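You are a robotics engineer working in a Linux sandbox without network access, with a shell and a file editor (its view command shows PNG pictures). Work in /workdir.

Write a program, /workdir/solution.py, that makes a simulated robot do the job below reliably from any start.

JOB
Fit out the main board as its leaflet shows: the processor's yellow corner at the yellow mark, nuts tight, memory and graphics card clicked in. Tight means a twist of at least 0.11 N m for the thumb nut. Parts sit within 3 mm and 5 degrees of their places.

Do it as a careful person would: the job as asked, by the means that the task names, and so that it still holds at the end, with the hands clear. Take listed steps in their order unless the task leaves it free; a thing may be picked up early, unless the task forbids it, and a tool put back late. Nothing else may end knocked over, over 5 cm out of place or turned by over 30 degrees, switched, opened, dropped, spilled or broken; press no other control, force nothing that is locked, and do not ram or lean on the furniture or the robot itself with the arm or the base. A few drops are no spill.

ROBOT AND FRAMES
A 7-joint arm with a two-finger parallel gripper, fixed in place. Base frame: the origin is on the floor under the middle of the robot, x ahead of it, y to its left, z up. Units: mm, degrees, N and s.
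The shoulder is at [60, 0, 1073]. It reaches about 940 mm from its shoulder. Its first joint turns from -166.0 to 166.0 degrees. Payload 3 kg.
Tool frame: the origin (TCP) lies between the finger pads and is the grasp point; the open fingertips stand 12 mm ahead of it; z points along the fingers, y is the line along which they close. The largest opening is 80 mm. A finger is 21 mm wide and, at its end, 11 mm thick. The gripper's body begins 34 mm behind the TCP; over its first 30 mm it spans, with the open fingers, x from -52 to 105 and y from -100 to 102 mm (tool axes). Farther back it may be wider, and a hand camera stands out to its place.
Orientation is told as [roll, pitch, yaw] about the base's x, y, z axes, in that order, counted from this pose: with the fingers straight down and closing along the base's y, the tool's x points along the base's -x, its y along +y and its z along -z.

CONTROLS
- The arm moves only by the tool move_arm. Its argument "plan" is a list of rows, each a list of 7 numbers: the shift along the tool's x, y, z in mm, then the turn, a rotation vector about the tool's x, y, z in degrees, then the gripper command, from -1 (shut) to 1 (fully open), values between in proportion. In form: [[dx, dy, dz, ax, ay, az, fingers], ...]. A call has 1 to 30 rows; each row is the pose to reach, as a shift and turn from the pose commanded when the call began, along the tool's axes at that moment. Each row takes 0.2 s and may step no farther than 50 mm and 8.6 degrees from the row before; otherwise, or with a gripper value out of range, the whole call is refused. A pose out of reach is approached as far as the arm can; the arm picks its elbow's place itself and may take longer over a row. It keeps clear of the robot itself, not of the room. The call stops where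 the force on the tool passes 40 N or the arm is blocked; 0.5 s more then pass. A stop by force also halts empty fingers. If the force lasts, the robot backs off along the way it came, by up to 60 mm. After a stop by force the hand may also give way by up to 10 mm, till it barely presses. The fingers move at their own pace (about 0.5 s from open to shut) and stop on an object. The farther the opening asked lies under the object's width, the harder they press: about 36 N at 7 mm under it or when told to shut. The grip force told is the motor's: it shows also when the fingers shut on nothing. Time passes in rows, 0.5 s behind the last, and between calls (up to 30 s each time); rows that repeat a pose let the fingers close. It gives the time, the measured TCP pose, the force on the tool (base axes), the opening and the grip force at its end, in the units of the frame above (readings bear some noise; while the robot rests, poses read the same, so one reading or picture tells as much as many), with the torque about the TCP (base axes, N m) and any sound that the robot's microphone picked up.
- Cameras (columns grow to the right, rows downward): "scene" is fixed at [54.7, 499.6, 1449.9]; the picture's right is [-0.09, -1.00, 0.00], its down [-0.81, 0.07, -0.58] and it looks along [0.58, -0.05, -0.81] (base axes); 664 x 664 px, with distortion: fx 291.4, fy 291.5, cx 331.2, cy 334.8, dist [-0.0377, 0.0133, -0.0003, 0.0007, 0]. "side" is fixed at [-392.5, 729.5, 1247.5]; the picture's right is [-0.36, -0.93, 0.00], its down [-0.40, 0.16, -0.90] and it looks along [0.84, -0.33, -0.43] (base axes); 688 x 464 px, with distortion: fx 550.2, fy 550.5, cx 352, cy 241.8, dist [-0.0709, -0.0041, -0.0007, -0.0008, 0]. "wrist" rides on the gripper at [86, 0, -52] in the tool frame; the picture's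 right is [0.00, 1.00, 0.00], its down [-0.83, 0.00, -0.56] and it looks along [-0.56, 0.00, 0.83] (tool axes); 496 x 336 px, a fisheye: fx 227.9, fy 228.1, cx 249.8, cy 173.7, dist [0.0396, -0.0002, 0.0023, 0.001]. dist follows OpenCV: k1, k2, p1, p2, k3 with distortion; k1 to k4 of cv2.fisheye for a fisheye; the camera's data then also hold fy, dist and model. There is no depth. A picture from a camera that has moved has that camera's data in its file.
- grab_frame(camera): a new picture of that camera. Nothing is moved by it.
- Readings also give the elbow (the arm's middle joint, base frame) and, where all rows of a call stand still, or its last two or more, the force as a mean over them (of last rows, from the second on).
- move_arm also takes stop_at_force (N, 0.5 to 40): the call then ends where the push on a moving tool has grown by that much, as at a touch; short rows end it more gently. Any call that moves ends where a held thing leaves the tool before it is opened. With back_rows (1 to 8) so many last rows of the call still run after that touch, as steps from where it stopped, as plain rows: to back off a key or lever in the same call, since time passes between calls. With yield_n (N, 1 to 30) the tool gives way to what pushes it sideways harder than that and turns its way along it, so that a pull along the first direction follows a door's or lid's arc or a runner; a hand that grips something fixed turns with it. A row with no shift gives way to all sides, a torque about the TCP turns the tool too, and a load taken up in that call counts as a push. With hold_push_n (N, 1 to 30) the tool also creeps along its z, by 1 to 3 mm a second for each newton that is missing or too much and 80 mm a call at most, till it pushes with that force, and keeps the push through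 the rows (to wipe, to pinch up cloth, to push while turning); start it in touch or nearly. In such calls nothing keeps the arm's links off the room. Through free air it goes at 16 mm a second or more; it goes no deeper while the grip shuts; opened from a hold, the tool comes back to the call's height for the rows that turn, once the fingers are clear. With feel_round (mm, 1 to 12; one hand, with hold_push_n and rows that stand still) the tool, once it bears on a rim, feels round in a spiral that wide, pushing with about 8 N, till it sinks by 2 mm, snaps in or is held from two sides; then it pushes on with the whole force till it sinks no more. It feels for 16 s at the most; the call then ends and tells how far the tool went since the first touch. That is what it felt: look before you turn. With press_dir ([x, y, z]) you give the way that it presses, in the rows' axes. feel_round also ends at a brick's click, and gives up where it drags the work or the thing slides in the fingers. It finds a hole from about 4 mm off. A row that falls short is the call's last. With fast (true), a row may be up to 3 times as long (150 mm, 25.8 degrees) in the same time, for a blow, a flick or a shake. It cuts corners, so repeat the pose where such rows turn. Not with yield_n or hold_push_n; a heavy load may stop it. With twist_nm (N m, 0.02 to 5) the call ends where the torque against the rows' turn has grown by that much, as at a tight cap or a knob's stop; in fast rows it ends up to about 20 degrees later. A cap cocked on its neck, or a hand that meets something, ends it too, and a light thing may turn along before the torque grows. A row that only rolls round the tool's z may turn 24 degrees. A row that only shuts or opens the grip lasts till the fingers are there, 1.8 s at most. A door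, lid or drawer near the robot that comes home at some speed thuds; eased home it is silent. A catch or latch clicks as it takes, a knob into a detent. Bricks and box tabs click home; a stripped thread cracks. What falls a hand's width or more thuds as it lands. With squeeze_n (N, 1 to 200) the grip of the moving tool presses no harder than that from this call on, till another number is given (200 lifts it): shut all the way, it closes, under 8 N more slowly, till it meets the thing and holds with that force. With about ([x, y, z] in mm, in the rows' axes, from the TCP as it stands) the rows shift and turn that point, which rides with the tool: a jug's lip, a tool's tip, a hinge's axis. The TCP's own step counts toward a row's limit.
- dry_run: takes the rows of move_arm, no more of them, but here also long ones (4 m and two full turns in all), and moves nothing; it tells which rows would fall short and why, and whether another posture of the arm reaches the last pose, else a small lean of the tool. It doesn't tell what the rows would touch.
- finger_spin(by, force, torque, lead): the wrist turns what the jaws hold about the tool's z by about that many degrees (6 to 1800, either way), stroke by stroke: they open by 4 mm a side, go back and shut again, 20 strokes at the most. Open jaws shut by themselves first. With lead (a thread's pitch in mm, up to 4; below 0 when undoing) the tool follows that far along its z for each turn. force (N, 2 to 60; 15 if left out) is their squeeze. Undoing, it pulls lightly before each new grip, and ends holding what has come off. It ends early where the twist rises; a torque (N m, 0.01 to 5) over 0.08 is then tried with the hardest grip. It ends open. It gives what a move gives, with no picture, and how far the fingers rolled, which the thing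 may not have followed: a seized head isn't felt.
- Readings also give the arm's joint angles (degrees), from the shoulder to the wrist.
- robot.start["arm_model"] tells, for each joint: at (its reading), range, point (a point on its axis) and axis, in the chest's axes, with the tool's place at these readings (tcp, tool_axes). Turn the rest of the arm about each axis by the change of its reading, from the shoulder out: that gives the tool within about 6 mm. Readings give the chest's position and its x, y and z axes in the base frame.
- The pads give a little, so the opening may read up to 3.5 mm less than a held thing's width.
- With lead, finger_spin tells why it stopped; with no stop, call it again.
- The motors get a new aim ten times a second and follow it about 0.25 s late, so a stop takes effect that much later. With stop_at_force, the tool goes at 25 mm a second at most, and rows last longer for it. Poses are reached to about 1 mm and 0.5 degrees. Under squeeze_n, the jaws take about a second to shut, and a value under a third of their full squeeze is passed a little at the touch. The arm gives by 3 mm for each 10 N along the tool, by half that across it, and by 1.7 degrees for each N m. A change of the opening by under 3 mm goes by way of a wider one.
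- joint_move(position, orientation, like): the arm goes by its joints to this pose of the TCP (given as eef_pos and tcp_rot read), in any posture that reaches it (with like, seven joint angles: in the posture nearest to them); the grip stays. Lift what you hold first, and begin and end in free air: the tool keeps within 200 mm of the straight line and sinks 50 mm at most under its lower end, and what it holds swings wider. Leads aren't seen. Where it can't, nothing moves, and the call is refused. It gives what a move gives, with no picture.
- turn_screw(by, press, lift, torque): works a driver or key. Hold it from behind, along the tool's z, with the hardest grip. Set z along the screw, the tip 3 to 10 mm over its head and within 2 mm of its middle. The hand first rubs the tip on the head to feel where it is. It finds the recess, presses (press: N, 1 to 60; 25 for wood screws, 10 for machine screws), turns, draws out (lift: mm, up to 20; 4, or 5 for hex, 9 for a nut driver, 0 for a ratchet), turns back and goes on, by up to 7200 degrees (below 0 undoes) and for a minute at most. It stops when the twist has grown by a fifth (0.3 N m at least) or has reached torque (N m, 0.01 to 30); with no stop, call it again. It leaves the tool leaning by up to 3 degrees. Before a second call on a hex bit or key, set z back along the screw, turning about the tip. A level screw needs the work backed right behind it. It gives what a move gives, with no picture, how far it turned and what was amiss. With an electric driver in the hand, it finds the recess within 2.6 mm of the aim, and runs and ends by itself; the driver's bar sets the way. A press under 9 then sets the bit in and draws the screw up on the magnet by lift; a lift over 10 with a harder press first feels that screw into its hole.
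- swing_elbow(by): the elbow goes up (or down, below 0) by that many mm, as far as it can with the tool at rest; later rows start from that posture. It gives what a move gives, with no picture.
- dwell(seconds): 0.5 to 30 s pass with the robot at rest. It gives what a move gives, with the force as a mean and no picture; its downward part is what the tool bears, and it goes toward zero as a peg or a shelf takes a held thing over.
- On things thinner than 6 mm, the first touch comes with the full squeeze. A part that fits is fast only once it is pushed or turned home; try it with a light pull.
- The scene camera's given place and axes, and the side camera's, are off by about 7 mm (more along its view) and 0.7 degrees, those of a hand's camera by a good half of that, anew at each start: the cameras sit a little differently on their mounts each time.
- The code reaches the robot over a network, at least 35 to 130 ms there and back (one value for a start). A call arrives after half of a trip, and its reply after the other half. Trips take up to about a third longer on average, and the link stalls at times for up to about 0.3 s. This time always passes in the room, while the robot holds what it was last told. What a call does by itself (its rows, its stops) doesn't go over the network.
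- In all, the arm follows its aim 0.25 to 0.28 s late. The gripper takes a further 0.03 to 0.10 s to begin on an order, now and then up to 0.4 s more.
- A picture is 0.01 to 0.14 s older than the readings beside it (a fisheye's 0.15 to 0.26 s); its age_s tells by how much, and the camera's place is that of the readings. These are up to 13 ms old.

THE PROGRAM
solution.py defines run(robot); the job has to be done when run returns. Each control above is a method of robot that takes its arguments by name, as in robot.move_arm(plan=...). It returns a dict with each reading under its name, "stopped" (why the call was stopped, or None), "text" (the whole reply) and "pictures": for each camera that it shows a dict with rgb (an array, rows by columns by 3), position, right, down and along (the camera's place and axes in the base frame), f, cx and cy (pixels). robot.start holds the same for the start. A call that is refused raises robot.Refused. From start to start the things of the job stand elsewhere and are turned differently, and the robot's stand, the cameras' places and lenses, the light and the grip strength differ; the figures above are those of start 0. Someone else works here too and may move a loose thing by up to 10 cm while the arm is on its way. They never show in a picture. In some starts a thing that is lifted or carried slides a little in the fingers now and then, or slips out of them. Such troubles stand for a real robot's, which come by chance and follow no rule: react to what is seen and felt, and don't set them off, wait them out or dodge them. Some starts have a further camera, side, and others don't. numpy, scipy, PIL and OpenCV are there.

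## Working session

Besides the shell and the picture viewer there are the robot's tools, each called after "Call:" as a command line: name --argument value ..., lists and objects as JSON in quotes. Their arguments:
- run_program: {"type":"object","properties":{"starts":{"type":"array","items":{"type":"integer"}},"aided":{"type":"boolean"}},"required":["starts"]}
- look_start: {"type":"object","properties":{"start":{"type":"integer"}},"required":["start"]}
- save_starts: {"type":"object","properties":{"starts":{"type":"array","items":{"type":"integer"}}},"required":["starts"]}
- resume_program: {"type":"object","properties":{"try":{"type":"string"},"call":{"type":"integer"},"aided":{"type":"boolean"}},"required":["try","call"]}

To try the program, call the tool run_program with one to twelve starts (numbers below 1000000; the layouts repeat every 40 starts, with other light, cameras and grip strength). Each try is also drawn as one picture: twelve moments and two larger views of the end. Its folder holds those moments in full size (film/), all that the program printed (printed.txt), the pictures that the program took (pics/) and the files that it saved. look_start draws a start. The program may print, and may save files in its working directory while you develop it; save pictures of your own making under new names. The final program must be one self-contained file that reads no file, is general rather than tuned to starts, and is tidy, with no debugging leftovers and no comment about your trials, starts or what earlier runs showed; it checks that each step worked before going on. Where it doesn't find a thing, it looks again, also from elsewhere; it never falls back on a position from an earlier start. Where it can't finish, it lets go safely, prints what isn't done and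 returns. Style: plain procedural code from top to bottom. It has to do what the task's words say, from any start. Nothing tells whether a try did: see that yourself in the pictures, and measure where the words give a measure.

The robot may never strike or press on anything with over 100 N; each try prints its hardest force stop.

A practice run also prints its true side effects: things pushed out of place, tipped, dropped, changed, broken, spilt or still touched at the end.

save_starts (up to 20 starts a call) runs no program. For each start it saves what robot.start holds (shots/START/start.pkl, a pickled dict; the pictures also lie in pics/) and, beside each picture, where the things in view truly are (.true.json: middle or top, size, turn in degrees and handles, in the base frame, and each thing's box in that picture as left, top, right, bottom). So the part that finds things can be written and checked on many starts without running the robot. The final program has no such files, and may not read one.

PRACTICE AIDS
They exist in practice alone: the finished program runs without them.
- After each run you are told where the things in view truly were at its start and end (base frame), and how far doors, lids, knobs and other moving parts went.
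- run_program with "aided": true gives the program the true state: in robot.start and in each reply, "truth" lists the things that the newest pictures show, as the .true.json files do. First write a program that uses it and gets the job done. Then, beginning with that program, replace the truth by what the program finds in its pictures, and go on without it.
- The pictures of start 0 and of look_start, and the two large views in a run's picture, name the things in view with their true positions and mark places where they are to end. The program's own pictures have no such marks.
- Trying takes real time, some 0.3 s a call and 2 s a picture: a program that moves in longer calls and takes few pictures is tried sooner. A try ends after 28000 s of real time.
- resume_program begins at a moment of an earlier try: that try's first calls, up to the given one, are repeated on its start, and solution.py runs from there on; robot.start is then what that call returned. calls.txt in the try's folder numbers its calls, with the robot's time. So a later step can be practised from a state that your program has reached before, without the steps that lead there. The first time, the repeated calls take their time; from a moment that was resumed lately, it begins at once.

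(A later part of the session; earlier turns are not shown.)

```bash
cd /workdir && wc -l src/*.py dev/*.py && cat src/10_geometry.py src/20_vision.py
```

```text
   60 src/10_geometry.py
  301 src/20_vision.py
  133 src/30_models.py
   69 src/35_room.py
  162 src/40_motion.py
  188 src/50_find.py
  215 src/60_handle.py
   89 src/65_drag.py
  199 src/70_fit.py
   69 dev/ba.py
   49 dev/base.py
   28 dev/cal.py
   63 dev/env.py
   15 dev/geo.py
   10 dev/layouts.py
   24 dev/lib.py
   15 dev/mont.py
   14 dev/startcrop.py
    6 dev/t_all.py
   44 dev/t_blk.py
   27 dev/t_cpu.py
   12 dev/t_cpu2.py
   29 dev/t_nut.py
   49 dev/t_nut2.py
   17 dev/t_torque.py
   20 dev/t_views.py
   63 dev/tail_common.py
 1970 total
import cv2
import numpy as np
from scipy.spatial.transform import Rotation

UP = np.array([0.0, 0.0, 1.0])
DOWNWARD = np.diag([-1.0, 1.0, -1.0, 1.0])  # the tool with tcp_rot = [0, 0, 0]


# ---------------------------------------------------------------- frames (4 x 4 matrices, mm and degrees)

def frame(at=(0, 0, 0), turn=(0, 0, 0)):
    """A frame from a place and a rotation vector."""
    result = np.eye(4)
    result[:3, :3] = Rotation.from_rotvec(np.array(turn, float), degrees=True).as_matrix()
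    result[:3, 3] = at
    return result


def shift(x=0.0, y=0.0, z=0.0):
    return frame((x, y, z))


def spin(x=0.0, y=0.0, z=0.0):
    return frame(turn=(x, y, z))


def inverse(pose):
    return np.linalg.inv(pose)


def carry(pose, points):
    """Points given in a frame, told in the frame's parent."""
    return np.asarray(points, float) @ pose[:3, :3].T + pose[:3, 3]


def turn_of(pose):
    return Rotation.from_matrix(pose[:3, :3]).as_rotvec(degrees=True)


def yaw_of(pose):
    return np.degrees(np.arctan2(-pose[0, 1], pose[1, 1]))


def tilt_of(pose):
    return np.degrees(np.arccos(np.clip(pose[2, 2], -1, 1)))


def wrap(angle):
    return (angle + 180.0) % 360.0 - 180.0


def unit(vectors):
    vectors = np.asarray(vectors, float)
    return vectors / np.maximum(np.linalg.norm(vectors, axis=-1, keepdims=True), 1e-9)


def gap(first, second):
    """Distance and angle between two frames."""
    step = inverse(first) @ second
    return np.linalg.norm(step[:3, 3]), np.linalg.norm(turn_of(step))


# ---------------------------------------------------------------- pictures

GAMMA = 2.2


def make_view(picture, tool=None, width=80.0):
    """A picture with its lens and its frame; a wrist picture also keeps the tool's frame and the opening."""
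    told = np.eye(4)
    told[:3, :3] = Rotation.from_matrix(np.array([picture[k] for k in ("right", "down", "along")]).T).as_matrix()
    told[:3, 3] = picture["position"]
    image = cv2.GaussianBlur(np.asarray(picture["rgb"], np.float32) ** GAMMA, (0, 0), 0.5) ** (1 / GAMMA)
    return {"image": image, "told": told, "tool": tool, "width": width,
            "focus": np.array([picture["f"], picture.get("fy", picture["f"])]),
            "middle": np.array([picture["cx"], picture["cy"]]),
            "dist": np.array(picture.get("dist", np.zeros(5)), float), "fisheye": picture.get("model") == "fisheye"}


def camera_of(view):
    return view["told"] if view["tool"] is None else view["tool"] @ state["mount"]


def to_pixels(view, local):
    """Pixels of points given in the camera's frame."""
    k = view["dist"]
    if view["fisheye"]:
        radius = np.maximum(np.hypot(local[..., 0], local[..., 1]), 1e-9)
        angle = np.arctan2(radius, local[..., 2])
        a2 = angle ** 2
        flat = local[..., :2] * (angle * (1 + a2 * (k[0] + a2 * (k[1] + a2 * (k[2] + a2 * k[3])))) / radius)[..., None]
    else:
        x, y = np.moveaxis(local[..., :2] / np.maximum(local[..., 2:], 1e-3), -1, 0)
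        r2 = np.minimum(x * x + y * y, 4.0)
        gain = 1 + r2 * (k[0] + r2 * (k[1] + r2 * k[4]))
        flat = np.stack([x * gain + 2 * k[2] * x * y + k[3] * (r2 + 2 * x * x),
                         y * gain + 2 * k[3] * x * y + k[2] * (r2 + 2 * y * y)], -1)
    return flat * view["focus"] + view["middle"]


def project(view, points):
    return to_pixels(view, carry(inverse(camera_of(view)), points))


def colours_at(view, pixels):
    flat = pixels.reshape(-1, 2).astype(np.float32)
    padded = np.resize(flat, (len(flat) // 1000 + 1, 1000, 2))
    colours = cv2.remap(view["image"], padded, None, cv2.INTER_LINEAR, borderMode=cv2.BORDER_REPLICATE)
    return colours.reshape(-1, 3)[:len(flat)].reshape(*pixels.shape[:-1], 3)


def hidden_by(eye, points, boxes):
    """Which points lie behind one of the boxes (low and high corners), seen from the eye."""
    rays = points - eye
    rays = np.where(np.abs(rays) < 1e-9, 1e-9, rays)
    hidden = np.zeros(points.shape[:-1], bool)
    for low, high in boxes:
        near, far = (np.array(low) - eye) / rays, (np.array(high) - eye) / rays
        enter, leave = np.minimum(near, far).max(-1), np.maximum(near, far).min(-1)
        hidden |= (enter < leave) & (enter < 1) & (leave > 0)
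    return hidden


def finger_boxes(width, margin=0.0):
    """The fingers in the tool frame, at this opening."""
    boxes = []
    for inner, outer, top, tip in ((0, 12, -11, 12), (4, 20, -22, -8), (10, 27, -36, -18)):
        for side in (-1, 1):
            low, high = sorted((side * (width / 2 + inner), side * (width / 2 + outer)))
            boxes.append((np.array([-10.5, low, top]) - margin, np.array([10.5, high, tip]) + margin))
    return boxes


def in_sight(view, points):
    """Which points fall inside the picture and are not behind the hand."""
    camera = camera_of(view)
    local = carry(inverse(camera), points)
    pixels = to_pixels(view, local)
    size = np.array(view["image"].shape[1::-1])
    seen = (local[..., 2] > 5) & (pixels > 3).all(-1) & (pixels < size - 4).all(-1)
    if view["tool"] is not None:
        to_tool = inverse(view["tool"])
        seen &= np.linalg.norm(pixels - view["middle"], axis=-1) < 0.49 * size[0]
        boxes = finger_boxes(view["width"], 1.5) + [((-26, -102, -105), (26, 102, -32))]
        seen &= ~hidden_by(carry(to_tool, camera[:3, 3]), carry(to_tool, points), boxes)
    return seen


# ---------------------------------------------------------------- outlines, and fitting them to pictures
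# An outline is a table with a row for each edge point: its place, the edge's direction, the direction
# into the face, the face's normal, and the mix of red, green and blue that is higher inside than outside.

def edge(start, end, normal, mix, step=2.0, margin=0.8):
    """A straight edge with its face on the left, seen against the normal."""
    start, end = np.array(start, float), np.array(end, float)
    length = np.linalg.norm(end - start)
    along = (end - start) / length
    count = max(1, round((length - 2 * margin) / step))
    places = start + np.outer(margin + (np.arange(count) + 0.5) / count * (length - 2 * margin), along)
    return np.c_[places, np.tile(np.r_[along, np.cross(normal, along), normal, mix], (count, 1))]


def polygon(corners, z, mix, step=2.0):
    """A level face; the corners run counterclockwise."""
    return np.vstack([edge((*a, z), (*b, z), UP, mix, step) for a, b in zip(corners, [*corners[1:], corners[0]])])


def rectangle(x0, x1, y0, y1, z, mix, step=2.0):
    return polygon([(x0, y0), (x1, y0), (x1, y1), (x0, y1)], z, mix, step)


def disc(x, y, z, radius, mix, count=12):
    angle = np.arange(count) * 2 * np.pi / count
    out = np.c_[np.cos(angle), np.sin(angle), np.zeros(count)]
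    return np.c_[out * radius + (x, y, z), np.cross(UP, out), -out, np.tile(np.r_[UP, mix], (count, 1))]


def box_contour(eye, low, high, mix, step=3.0):
    """The edges that bound a box as the eye sees it."""
    low, high = np.array(low, float), np.array(high, float)
    middle, half, axes = (low + high) / 2, (high - low) / 2, np.eye(3)
    rows = []
    for normal in (*axes, *-axes):
        for side in (*axes, *-axes):
            if normal @ side == 0 and (eye - middle) @ normal > half @ abs(normal) \
                    and (eye - middle) @ side <= half @ abs(side):
                along = np.cross(normal, side)
                part = edge(middle + half * (normal + side - along), middle + half * (normal + side + along),
                            normal, mix, step)
                sight = unit(eye - part[:, :3])
                part[:, 6:9], part[:, 9:12] = unit(np.cross(sight, along)), sight
                rows.append(part)
    return np.vstack(rows)


def drum_contour(eye, radius, bottom, top, mix, count=16):
    """The edges that bound an upright cylinder as the eye sees it."""
    rims = [disc(0, 0, z, radius, mix, count) for z in (bottom, top)]
    facing = ((rims[0][:, :2] - eye[:2]) * rims[0][:, 6:8]).sum(1) > 0
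    rows = [rims[0][facing != (eye[2] < bottom)], rims[1][facing != (eye[2] > top)]]
    if not facing.any():
        rows = [rims[int(eye[2] > top)]]
    else:
        swing = np.degrees(np.arccos(min(radius / np.hypot(*eye[:2]), 1)))
        for side in (-1, 1):
            out = carry(spin(z=side * swing), unit(eye * (1, 1, 0)))
            rows.append(edge(radius * out + bottom * UP, radius * out + top * UP, np.cross(out, UP), mix))
            rows[-1][:, 6:9] = -out
    rows = np.vstack(rows)
    rows[:, 9:12] = unit(eye - rows[:, :3])
    inward = unit(np.cross(rows[:, 9:12], rows[:, 3:6]))
    rows[:, 6:9] = inward * np.sign((inward * ((bottom + top) / 2 * UP - rows[:, :3])).sum(1, keepdims=True))
    return rows


def behind_drum(eye, points, radius, bottom, top):
    """Which points have an upright cylinder on their line of sight, before or behind them."""
    line = points[:, None] + np.linspace(-40, 40, 161)[:, None] * unit(eye - points)[:, None]
    return ((np.hypot(line[..., 0], line[..., 1]) < radius) & (line[..., 2] > bottom) & (line[..., 2] < top)).any(1)


def placed(pose, outline):
    """An outline moved by a frame."""
    turned = (outline[:, 3:12].reshape(-1, 3, 3) @ pose[:3, :3].T).reshape(-1, 9)
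    return np.c_[carry(pose, outline[:, :3]), turned, outline[:, 12:]]


def half_light(view, pixels, along, across):
    """Edge pixels moved across their edges to where the light is half the one side's and half the other's."""
    for _ in range(2):
        line = pixels[:, None] + np.linspace(-2.2, 2.2, 9)[:, None] * across[:, None]
        light = sum(colours_at(view, line + k * along[:, None]) ** GAMMA for k in (-0.7, 0.7))
        light -= light[:, :1]
        blend = np.clip((light * light[:, -1:]).sum(2) / ((light[:, -1:] ** 2).sum(2) + 1), 0, 1)
        pixels = pixels + np.clip(2.2 - 0.55 * (blend.sum(1, keepdims=True) - 0.5), -0.8, 0.8) * across
    return pixels


def match_edges(view, outline, pose, reach):
    """For each edge point in sight: the nearest fitting edge in the picture, within reach pixels."""
    eye = carry(inverse(pose), camera_of(view)[:3, 3])
    rows = outline(eye) if callable(outline) else outline
    rows = rows[(unit(eye - rows[:, :3]) * rows[:, 9:12]).sum(1) > 0.12]
    rows = rows[in_sight(view, carry(pose, rows[:, :3]))]
    pixels, ahead, inside = (project(view, carry(pose, rows[:, :3] + d))
                             for d in (0, 0.2 * rows[:, 3:6], 0.2 * rows[:, 6:9]))
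    along = unit(ahead - pixels)
    across = along[:, ::-1] * (1, -1)
    across *= np.sign((across * (inside - pixels)).sum(1, keepdims=True))
    steps = np.arange(-reach - 1, reach + 1.01, 0.5)
    line = pixels[:, None] + steps[:, None] * across[:, None]
    colours = sum(colours_at(view, line + k * along[:, None]) for k in (-0.7, 0.7)) / 2
    level = (colours * rows[:, None, 12:15]).sum(2)
    rise = level[:, 3:] - level[:, :-3]
    steps = (steps[3:] + steps[:-3]) / 2
    left, peak, right = rise[:, :-2], rise[:, 1:-1], rise[:, 2:]
    merit = np.where((peak >= left) & (peak > right), peak, 0) * np.exp(-0.5 * (steps[1:-1] / reach) ** 2)
    best = np.arange(len(rows)), merit.argmax(1)
    left, peak, right = left[best], peak[best], right[best]
    offset = steps[1:-1][best[1]] + 0.25 * (right - left) / np.maximum(2 * peak - left - right, 1e-3)
    weight = np.clip((peak / (colours.mean((1, 2)) + 30) - 0.025) / 0.08, 0, 1) * (merit[best] > 0)
    goal = half_light(view, pixels + np.clip(offset, -reach, reach)[:, None] * across, along, across)
    return {"rows": rows, "across": across, "goal": goal, "weight": weight}


def misses(views, matches, pose, mount):
    """How many pixels each edge point lies off its match."""
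    return np.concatenate([
        ((to_pixels(view, carry(inverse(view["tool"] @ mount) @ pose, match["rows"][:, :3])) - match["goal"])
         * match["across"]).sum(1) for view, match in zip(views, matches)])


def fit(outline, guess, views, slack, reaches=(6, 4, 3, 2, 2), mount_slack=(0,) * 6, axes=np.eye(4)):
    """Moves the outline from the guess till it lies on the wrist pictures' edges.

    slack tells how far the guess may be off along and about the axes; mount_slack does so for the camera's
    mount, which is then corrected too. Returns the pose and the share of the edge points that were found.
    """
    pivot = frame(guess[:3, 3], turn_of(axes))
    spread = np.array([*slack, *mount_slack], float)
    free = np.flatnonzero(spread)
    values, mount = np.zeros(12), state["mount"]

    def frames(v):
        return pivot @ frame(v[:3], v[3:6]) @ inverse(pivot) @ guess, mount @ frame(v[6:9], v[9:])

    for reach in reaches:
        matches = [match_edges(view, outline, frames(values)[0], reach) for view in views]
        weight = np.concatenate([match["weight"] for match in matches])
        if len(weight) < 6:
            return guess, 0.0
        miss = misses(views, matches, *frames(values))
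        slope = np.array([misses(views, matches, *frames(values + 0.01 * np.eye(12)[i])) - miss
                          for i in free]).T / 0.01
        step, prior = np.zeros(len(free)), 1 / spread[free] ** 2
        for scale in reach * np.array([0.6, 0.4, 0.25, 0.2, 0.2]):
            trust = weight / (1 + ((miss + slope @ step) / scale) ** 2) ** 2
            step = -np.linalg.solve(slope.T @ (slope * trust[:, None]) + np.diag(prior),
                                    slope.T @ (trust * miss) + prior * values[free])
        values[free] += step
        pose, state["mount"] = frames(values)
    return pose, float(np.mean(weight * np.exp(-0.5 * ((miss + slope @ step) / 0.7) ** 2)))


def search(outline, poses, view, probe, keep=5):
    """The poses at which the outline best parts inside from outside, probe mm either way of its edges."""
    eye = carry(inverse(poses[len(poses) // 2]), camera_of(view)[:3, 3])
    rows = outline(eye) if callable(outline) else outline
    rows = rows[np.linspace(0, len(rows) - 1, min(len(rows), 110)).astype(int)]
    probes = np.stack([rows[:, :3] + probe * rows[:, 6:9], rows[:, :3] - probe * rows[:, 6:9]]).reshape(-1, 3)
    probes = np.c_[probes, np.ones(len(probes))].astype(np.float32)
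    to_camera = (inverse(camera_of(view)) @ poses)[:, :3].astype(np.float32)
    merits = []
    for chunk in np.array_split(to_camera, len(poses) // 2000 + 1):
        colours = colours_at(view, to_pixels(view, probes @ chunk.transpose(0, 2, 1)))
        inside, outside = colours[:, :len(rows)], colours[:, len(rows):]
        contrast = ((inside - outside) * rows[:, 12:15]).sum(2) / ((inside + outside).mean(2) / 2 + 30)
        merits.append(np.clip(contrast / 0.2, -0.5, 1).mean(1))
    chosen = []
    for index in np.argsort(-np.concatenate(merits))[:300]:
        if len(chosen) < keep and all(np.greater(gap(poses[index], other), (2.5 * probe, 12)).any() for other in chosen):
            chosen.append(poses[index])
    return chosen


def level_poses(middle, span, step, yaws, base=np.eye(4)):
    """Frames on a level grid round a place, at each of the yaws."""
    offsets = np.arange(-span, span + 0.01, step)
    places = np.array([(middle[0] + x, middle[1] + y, middle[2]) for x in offsets for y in offsets])
    poses = np.tile(np.array([spin(z=yaw) @ base for yaw in yaws]), (len(places), 1, 1))
    poses[:, :3, 3] += np.repeat(places, len(yaws), axis=0)
    return poses


def best_fit(outline, guesses, views, slack, **options):
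    return max((fit(outline, guess, views, slack, **options) for guess in guesses), key=lambda found: found[1])


def plan_picture(view, middle, span, step):
    """The level plane round a place as the view shows it: the grid's points and their colours, black if unseen."""
    offsets = np.arange(-span, span + 0.01, step)
    points = np.stack([*np.meshgrid(offsets, offsets, indexing="ij"), np.zeros((len(offsets),) * 2)], -1) + middle
    return points, colours_at(view, project(view, points)) * in_sight(view, points)[..., None]


def tint(colours, mix):
    """How strongly the colours hold a mix, whatever their brightness."""
    return colours @ np.array(mix, np.float32) / (colours.mean(-1) + 15)


def patches(view, middle, span, mix, least, size, count=3):
    """Middles of the patches, about size mm wide, whose tint passes the least; the plainest first."""
    step = max(size / 12, span / 200)
    points, colours = plan_picture(view, middle, span, step)
    mask = np.clip((tint(colours, mix) - least) / 0.1 + 0.5, 0, 1).astype(np.float32)
    inner, outer = (cv2.GaussianBlur(mask, (0, 0), k * size / step, borderType=cv2.BORDER_CONSTANT) for k in (0.33, 0.8))
    fill, found = inner - 0.8 * outer, []
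    while len(found) < count and fill.max() > 0.08:
        found.append(points[np.unravel_index(fill.argmax(), fill.shape)])
        fill[np.linalg.norm(points - found[-1], axis=-1) < size] = 0
    return found
```

```bash
cd /workdir && cat src/30_models.py src/35_room.py src/40_motion.py
```

```text
# ---------------------------------------------------------------- the things' shapes (mm)

BRIGHT, DARK = (0.4, 0.3, 0.3), (-0.4, -0.3, -0.3)
NOT_GREEN, GREEN = (1, 0, 0), (-0.7, 1, -0.3)
YELLOW, RED, BLUE, PINK = (0.6, 0.4, -1), (1, -0.7, -0.3), (-1, 0.3, 0.7), (0.9, -1.5, 0.6)
GOLD, SILVER = (0.35, 0.2, -1), (-0.2, 0.4, 0.8)

TABLE_Z = 740.0


def block_of(x, y, half_x, half_y, bottom, top):
    """A box as its low and high corners."""
    return np.array([x - half_x, y - half_y, bottom], float), np.array([x + half_x, y + half_y, top], float)


# Main board: origin in the middle of its green face, x toward the port block, y toward the graphics slot.
BOARD_Z = TABLE_Z + 27.4
STUDS = [(-39, -63), (39, 15), (39, -63), (-39, 15)]
SLOTS_X = (-69, 69)


def board_outline():
    guide = np.vstack([edge((23.55, 12, 5.9), (23.55, 23.55, 5.9), UP, NOT_GREEN),
                       edge((23.55, 23.55, 5.9), (12, 23.55, 5.9), UP, NOT_GREEN),
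                       edge((20.3, 20.3, 5.9), (20.3, 12, 5.9), UP, BRIGHT),
                       edge((12, 20.3, 5.9), (20.3, 20.3, 5.9), UP, BRIGHT)])
    return np.vstack([
        polygon([(-35.1, -49.5), (-25.3, -58.9), (-25.3, -49.5)], 0.2, YELLOW),
        disc(0, 36, 3.9, 9.6, NOT_GREEN, 24),
        rectangle(-36.9, 60.9, 61.4, 70.5, 10.45, NOT_GREEN, 4),
        rectangle(-50, 50, -89.35, -86.75, 10.8, BRIGHT, 8),
        *[placed(shift(0, -24) @ spin(z=yaw), guide) for yaw in (0, 90, 180, 270)],
        *[disc(x, -80.9, 5.45, 2.5, BRIGHT, 6) for x in range(-27, 28, 9)],
        *[disc(x, y, 10.75, 5.3, NOT_GREEN) for x, y in STUDS],
        *[disc(x, y, 1.75, 2.3, YELLOW, 6) for x in (-96, 96) for y in (-96, 96)],
        *[rectangle(x - 4.3, x + 4.3, -96.85, -87.95, 13.1, RED) for x in SLOTS_X],
        *[rectangle(x - 4.3, x + 4.3, 39.9, 48.85, 13.1, NOT_GREEN) for x in SLOTS_X]])


BOARD = board_outline()
BOARD_BOXES = [block_of(0, 0, 112.5, 112.5, -27, -0.5), block_of(95.5, -29, 8.5, 59, 0, 19.5),
               block_of(-94.5, -42.5, 5.5, 26.5, 0, 12), block_of(0, -92.5, 50, 5.5, 0, 10),
               block_of(10, 91, 60, 5.5, 0, 11.7), block_of(12, 66, 48, 4, 0, 9.5),
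               *[block_of(x, -24, 4, 72, 0, 8) for x in SLOTS_X]]

# Parts holder: origin in the middle of its pink face, y away from the robot.
HOLDER_Z = TABLE_Z + 9
HOLDER = np.vstack([placed(spin(z=yaw), edge((15 - half, -other, 0), (half - 15, -other, 0), UP, PINK, 6))
                    for yaw, half, other in ((0, 122.4, 160), (90, 160, 122.4), (180, 122.4, 160), (270, 160, 122.4))])
PEDESTAL = (59.3, -120.3)
HOLDER_BOXES = [block_of(0, 0, 122.5, 160, -9, 0), block_of(*PEDESTAL, 15, 15, 0, 9), block_of(45, 0, 20, 20, 0, 6),
                *[block_of(x, -128, 2, 2, 0, 8) for x in (7, -30, -67, -104)],
                *[block_of(x, y, 10, 10, 0, 15) for x in (-98.5, -49) for y in (-52, 42)],
                *[block_of(x, y, 10, 4, 0, 25) for x in (-52, 50) for y in (94, 141)]]


# The parts have their origins in their middles, and their axes as they lie on the board.

def processor_outline(eye):
    return np.vstack([polygon([(-18.2, -18.2), (-3.3, -18.2), (-18.2, -3.3)], 2.6, YELLOW, 1.5),
                      rectangle(-19.3, 19.3, -19.3, 19.3, 2.0, SILVER, 3)])


def cooler_outline(eye):
    arm = np.vstack([disc(55.2, 0, -6.55, 2.65, DARK, 8), np.roll(disc(55.2, 0, -6.55, 7.45, SILVER, 14), 3, 0)[:7],
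                     edge((38, -7.45, -6.55), (55, -7.45, -6.55), UP, SILVER, 3),
                     edge((55, 7.45, -6.55), (38, 7.45, -6.55), UP, SILVER, 3)])
    arms = np.vstack([placed(spin(z=yaw), arm) for yaw in (45, 135, 225, 315)])
    side = np.vstack([edge((22.05, -16, 9.5), (22.05, 16, 9.5), UP, BLUE, 4), disc(17.5, 17.5, 9.9, 1.7, NOT_GREEN, 6)])
    return np.vstack([arms[~hidden_by(eye, arms[:, :3], [block_of(0, 0, 25, 25, -6, 9)])],
                      *[placed(spin(z=yaw), side) for yaw in (0, 90, 180, 270)],
                      *[disc(x, 0, 12.3, 8.15, NOT_GREEN, 20) for x in (-10.5, 10.5)],
                      *[disc(x, 0, 12.3, 2.65, DARK, 8) for x in (-10.5, 10.5)]])


def nut_outline(eye):
    head, neck = drum_contour(eye, 7.9, 1.1, 13, GOLD, 24), drum_contour(eye, 5.05, -12.8, 1.1, GOLD)
    return np.vstack([head[~behind_drum(eye, head[:, :3], 5.5, -13, -1)],
                      neck[~behind_drum(eye, neck[:, :3], 8.5, 0.5, 13)]])


def memory_outline(eye):
    corners = [(3.47, -42, 20.5), (3.47, 61.1, 20.5), (-3.47, 61.1, 20.5), (-3.47, -42, 20.5)]
    return np.vstack([box_contour(eye, (-3.48, -61.1, 15.4), (3.48, -42.3, 20.5), RED, 1.2),
                      *[edge(a, b, UP, SILVER, step) for a, b, step in zip(corners, corners[1:], (4, 1, 4))]])


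def card_outline(eye):
    stripes = [polygon([(x, -27), (x + 5.3, -27), (x + 24.7, 33.9), (x + 19.4, 33.9)], 0, BLUE, 6)
               for x in (-70.15, -60.1, -50.05)]
    plate = np.vstack([*stripes, rectangle(-82.8, 80.7, -41, 46.9, 0, BRIGHT, 8)])
    corners = [(84, 18.85, 47.2), (-86.25, 18.85, 47.2), (-86.25, -18.8, 47.2), (84, -18.8, 47.2)]
    return np.vstack([placed(shift(y=-18.5) @ spin(x=90), plate),
                      *[edge(a, b, UP, DARK, 4) for a, b in zip(corners, corners[1:])]])


# For each part: its outline and boxes; the coloured spot that gives it away (place, mix, least tint, size);
# the ways it rests (turn, height of its middle, step between the yaws tried); how far a resting pose may be off;
# the width that the fingers hold; and the places that the holder has for it.
PARTS = {
    "processor": {
        "outline": processor_outline, "boxes": [block_of(0, 0, 20, 20, -2, 2)],
        "spot": ((-13.2, -13.2, 2.6), GOLD, 0.14, 10), "rests": [(spin(), 7, 6)],
        "slack": (5, 5, 5, 1, 1, 5), "width": 40, "homes": [(*PEDESTAL, 11)]},
    "water block": {
        "outline": cooler_outline,
        "boxes": [block_of(0, 0, 25, 25, -12, 10),
                  *[block_of(x * k, y * k, 7, 7, -9, -7) for x in (-1, 1) for y in (-1, 1) for k in (30, 39)]],
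        "spot": ((0, 0, 10), BLUE, 0.12, 44), "rests": [(spin(), 16, 6)],
        "slack": (6, 6, 6, 6, 6, 6), "width": 50, "homes": [(45, 0, 18)]},
    "thumb nut": {
        "outline": nut_outline, "boxes": [block_of(0, 0, 7, 7, 1, 13), block_of(0, 0, 4.5, 4.5, -13, 1)],
        "spot": ((0, 0, 3), GOLD, 0.12, 20),
        "rests": [(spin(), 13, 360), (spin(x=180), 13, 360), (spin(x=90), 8, 20)],
        "slack": (4, 4, 0.5, 0.5, 0.5, 10), "width": 15, "homes": []},
    "memory stick": {
        "outline": memory_outline, "boxes": [block_of(0, 0, 3.3, 66.5, -20.5, 20.5)],
        "spot": ((0, -51.7, 20), PINK, 0.62, 14), "rests": [(spin(), 20.5, 2)],
        "slack": (4, 4, 0.7, 0.3, 0.3, 4), "width": 7, "homes": [(-49, -5, 20.5), (-98.5, -5, 20.5)]},
    "graphics card": {
        "outline": card_outline, "boxes": [block_of(0, 0, 86, 18.5, -56, 47), block_of(85, 0, 1, 18.5, 47, 56)],
        "spot": ((-47, -18.5, 4), BLUE, 0.12, 34), "rests": [(spin(), 56, 4)],
        "slack": (8, 8, 2, 2, 1, 5), "width": 37, "homes": [(-1, 117, 56)]},
}

# The leaflet's steps: each part and its place on the board.
STEPS = [("processor", shift(0, -24, 5.4)),
         ("water block", shift(0, -24, 19.4)),
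         *[("thumb nut", shift(x, y, 25.9)) for x, y in STUDS],
         *[("memory stick", shift(x, -24, 23.5)) for x in SLOTS_X],
         ("graphics card", shift(12, 80.5, 58.5))]


# ---------------------------------------------------------------- keeping clear of things

def box_points(boxes, step):
    """Points that fill the boxes."""
    grids = [np.meshgrid(*[np.linspace(a, b, int(np.ceil((b - a) / step)) + 1) for a, b in zip(low, high)])
             for low, high in boxes]
    return np.vstack([np.stack(grid, -1).reshape(-1, 3) for grid in grids])


HAND_BOXES = [block_of(0, 0, 26, 102, -46, -34), block_of(0, 0, 32, 102, -110, -46), block_of(0, 0, 50, 50, -220, -110),
              block_of(70, 0, 44, 15, -90, -42), block_of(-41, 0, 11, 15, -90, -44)]
HAND_POINTS = box_points(HAND_BOXES, 14)


def hand_points(opening):
    """Points of the hand, and of what it holds, in the tool frame."""
    points = [HAND_POINTS, box_points(finger_boxes(opening), 6)]
    if state["held"]:
        points.append(carry(state["held"]["pose"], box_points(PARTS[state["held"]["kind"]]["boxes"], 10)))
    return np.vstack(points)


def fitted_things():
    return [(state["board"] @ place, PARTS[kind]["boxes"]) for kind, place in state["fitted"]]


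def obstacles(but=None):
    """The known things as frames with their boxes."""
    things = [(np.eye(4), [block_of(0, 0, 2000, 2000, TABLE_Z - 200, TABLE_Z)])]
    things += [(state[name], boxes) for name, boxes in (("board", BOARD_BOXES), ("holder", HOLDER_BOXES)) if name in state]
    things += [(part["pose"], PARTS[part["kind"]]["boxes"]) for part in state["loose"] if part is not but]
    return things + fitted_things()


def clearance(points, things):
    """The least distance from the points to the things, up to 30 mm."""
    least = 30.0
    for pose, boxes in things:
        local = carry(inverse(pose), points)
        low, high = np.min([box[0] for box in boxes], 0) - least, np.max([box[1] for box in boxes], 0) + least
        local = local[((local > low) & (local < high)).all(1)]
        for low, high in boxes if len(local) else ():
            beyond = np.maximum(low - local, local - high)
            least = min(least, (np.linalg.norm(np.maximum(beyond, 0), axis=1) + np.minimum(beyond.max(1), 0)).min())
    return least


def room_along(poses, opening, things):
    points = hand_points(opening)
    return clearance(np.vstack([carry(pose, points) for pose in poses]), things)


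def lowest_point(pose, boxes):
    return carry(pose, box_points(boxes, 1000))[:, 2].min()


def lies_on(name, half_x, half_y, place):
    return (np.abs(carry(inverse(state[name]), place)[:2]) < (half_x, half_y)).all()


def on_holder(place):
    return lies_on("holder", 122.5, 160, place)


def ground_under(place):
    """The height of the board's, the holder's or the table's face at a place."""
    return BOARD_Z if lies_on("board", 112.5, 112.5, place) else HOLDER_Z if on_holder(place) else TABLE_Z


# ---------------------------------------------------------------- moving the arm

SHOULDER = np.array([60.0, 0.0, 1073.0])
STRETCH = 700.0  # farthest place of the wrist from the shoulder that is used
CLEAR_Z = 830.0  # low things that the job does not use end under this height

state = {}


class Trouble(Exception):
    """A step did not work."""


def note(reply):
    """Keeps a reply's readings."""
    pose = np.eye(4)
    pose[:3, :3] = Rotation.from_euler("xyz", reply["tcp_rot"], degrees=True).as_matrix() @ DOWNWARD[:3, :3]
    pose[:3, 3] = reply["eef_pos"]
    state.update(reply=reply, tool=pose, width=reply["width"])
    if "snap" in str(reply.get("heard")) or "click" in str(reply.get("heard")):
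        state["clicked"] = True
    return reply


def begin(robot):
    note(robot.start)
    told = make_view(robot.start["pictures"]["wrist"])["told"]
    state.update(robot=robot, aim=state["tool"], fingers=state["width"] / 40 - 1, mount=inverse(state["tool"]) @ told,
                 loose=[], fitted=[], held=None, surveyed=False, clicked=False)
    state["holder drawn"] = np.eye(4)


def send(poses, **options):
    """One call of move_arm through these poses. Tells whether it ran to its end."""
    steps = [inverse(state["aim"]) @ pose for pose in poses]
    plan = [[*map(float, step[:3, 3]), *map(float, turn_of(step)), float(state["fingers"])] for step in steps]
    reply = note(state["robot"].move_arm(plan=plan, **options))
    ended = reply["stopped"] is None and "out of reach" not in reply["text"]
    state["aim"] = poses[-1] if ended else state["tool"]
    return ended


def bearing(place):
    """The direction from the shoulder to a place."""
    return np.degrees(np.arctan2(place[1] - SHOULDER[1], place[0] - SHOULDER[0]))


def wrist_roll(pose):
    """The last joint's angle at a pose, about; of the two ways round, the one nearer the joint's middle."""
    return wrap(bearing(pose[:3, 3]) - yaw_of(pose) + 45) - 45


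def overreach(pose):
    """By how much a tool pose lies beyond the arm's stretch; below 0 within it."""
    flange = carry(pose, (0, 0, -207)) - SHOULDER
    along = flange @ pose[:3, 2]
    return np.hypot(along, np.linalg.norm(flange - along * pose[:3, 2]) - 88) - STRETCH


def path(start, goal, step):
    """Poses on the straight way between two poses, rolling the way that the wrist allows."""
    roll = wrap(yaw_of(goal) - yaw_of(start))
    expected = state["reply"]["joint angles"][6] + wrap(bearing(goal[:3, 3]) - bearing(start[:3, 3])) - roll
    if abs(roll) > 25:
        roll += 360 * round((expected - wrist_roll(goal)) / 360)
    lean = turn_of(inverse(spin(z=roll) @ start) @ goal)
    way = goal[:3, 3] - start[:3, 3]
    count = max(1, int(np.ceil(max(np.linalg.norm(way) / step, (abs(roll) + np.linalg.norm(lean)) / 8.3))))
    poses = []
    for share in np.arange(1, count + 1) / count:
        poses.append(spin(z=roll * share) @ start @ frame(turn=lean * share))
        poses[-1][:3, 3] = start[:3, 3] + way * share
    return poses


def follow(poses, **options):
    """Takes the tool through the poses. Tells whether it got to the last."""
    return all(send(poses[first:first + 20], **options) for first in range(0, len(poses), 20))


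def move(goal, step=45.0, rest=0, **options):
    return follow(path(state["aim"], goal, step) + [goal] * rest, **options)


def go(goal, **options):
    """A move through free air."""
    if not move(goal, **options):
        raise Trouble("the arm was stopped on its way")


def raised(pose, height):
    return shift(z=height) @ pose


def at_height(pose, z):
    return raised(pose, z - pose[2, 3])


def travel(goal, rest=2):
    """Up, across above the things on the way, and down to the goal."""
    start, points, things = state["aim"], hand_points(state["width"]), obstacles()
    floor = CLEAR_Z if state["surveyed"] else CLEAR_Z + 50
    for rise in range(0, 200, 15):
        ends = [raised(pose, max(floor + rise - carry(pose, points)[:, 2].min(), 0)) for pose in (start, goal)]
        across = path(*ends, 45)
        if room_along(path(*ends, 25), state["width"], things) > 14:
            break
    if not follow(path(start, ends[0], 30) + across + path(ends[1], goal, 30) + [goal] * rest):
        raise Trouble("the arm was stopped on its way")


def settle(goal, within=0.4):
    """Brings the tool exactly to a nearby pose: small strokes work the joints' friction off."""
    if gap(state["aim"], goal)[0] > 20 or gap(state["aim"], goal)[1] > 8:
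        go(goal, step=20)
    for _ in range(5):
        if not send([raised(goal, 0.2 * (row % 2)) for row in range(7)]):
            raise Trouble("the arm was stopped on its way")
        error = state["tool"][:3, 3] - goal[:3, 3]
        turn_error = turn_of(inverse(goal) @ state["tool"])
        if np.linalg.norm(error * (1, 1, 0.6)) < within and np.linalg.norm(turn_error) < within:
            return
        state["aim"] = shift(*(0.6 * error)) @ state["aim"] @ frame(turn=0.6 * turn_error)


def set_fingers(opening, **options):
    """Opens or shuts the fingers to so many mm."""
    state["fingers"] = float(np.clip(opening / 40 - 1, -1, 1))
    send([state["aim"]] * 2, **options)


def snap():
    """A wrist picture; the tool must have come to rest."""
    picture = state["robot"].grab_frame(camera="wrist")["pictures"]["wrist"]
    return make_view(picture, state["tool"], state["width"])


def viewpoint(target, distance, yaw, dip):
    """The tool pose at which the camera looks at a target along a yaw, dip degrees below level."""
    camera_dip = np.degrees(np.arcsin(state["mount"][2, 2]))
    pose = spin(z=yaw) @ spin(y=dip - camera_dip) @ DOWNWARD
    pose[:3, 3] = np.array(target) - carry(pose @ state["mount"], (0, 0, distance))
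    return pose


def within_reach(pose):
    """The pose, drawn level toward the shoulder as far as the arm's stretch asks."""
    while overreach(pose) > 0:
        pose = shift(*(5 * unit((SHOULDER - pose[:3, 3]) * (1, 1, 0)))) @ pose
    return pose


def look(target, distance, yaw, dip):
    """Goes to a viewpoint, no lower than is safe, and takes a picture."""
    pose, points, things = within_reach(viewpoint(target, distance, yaw, dip)), hand_points(state["width"]), obstacles()
    floor = CLEAR_Z if state["surveyed"] else CLEAR_Z + 50
    while carry(pose, points)[:, 2].min() < floor or clearance(carry(pose, points), things) < 15:
        pose = within_reach(raised(pose, 5))
    travel(pose)
    return snap()
```

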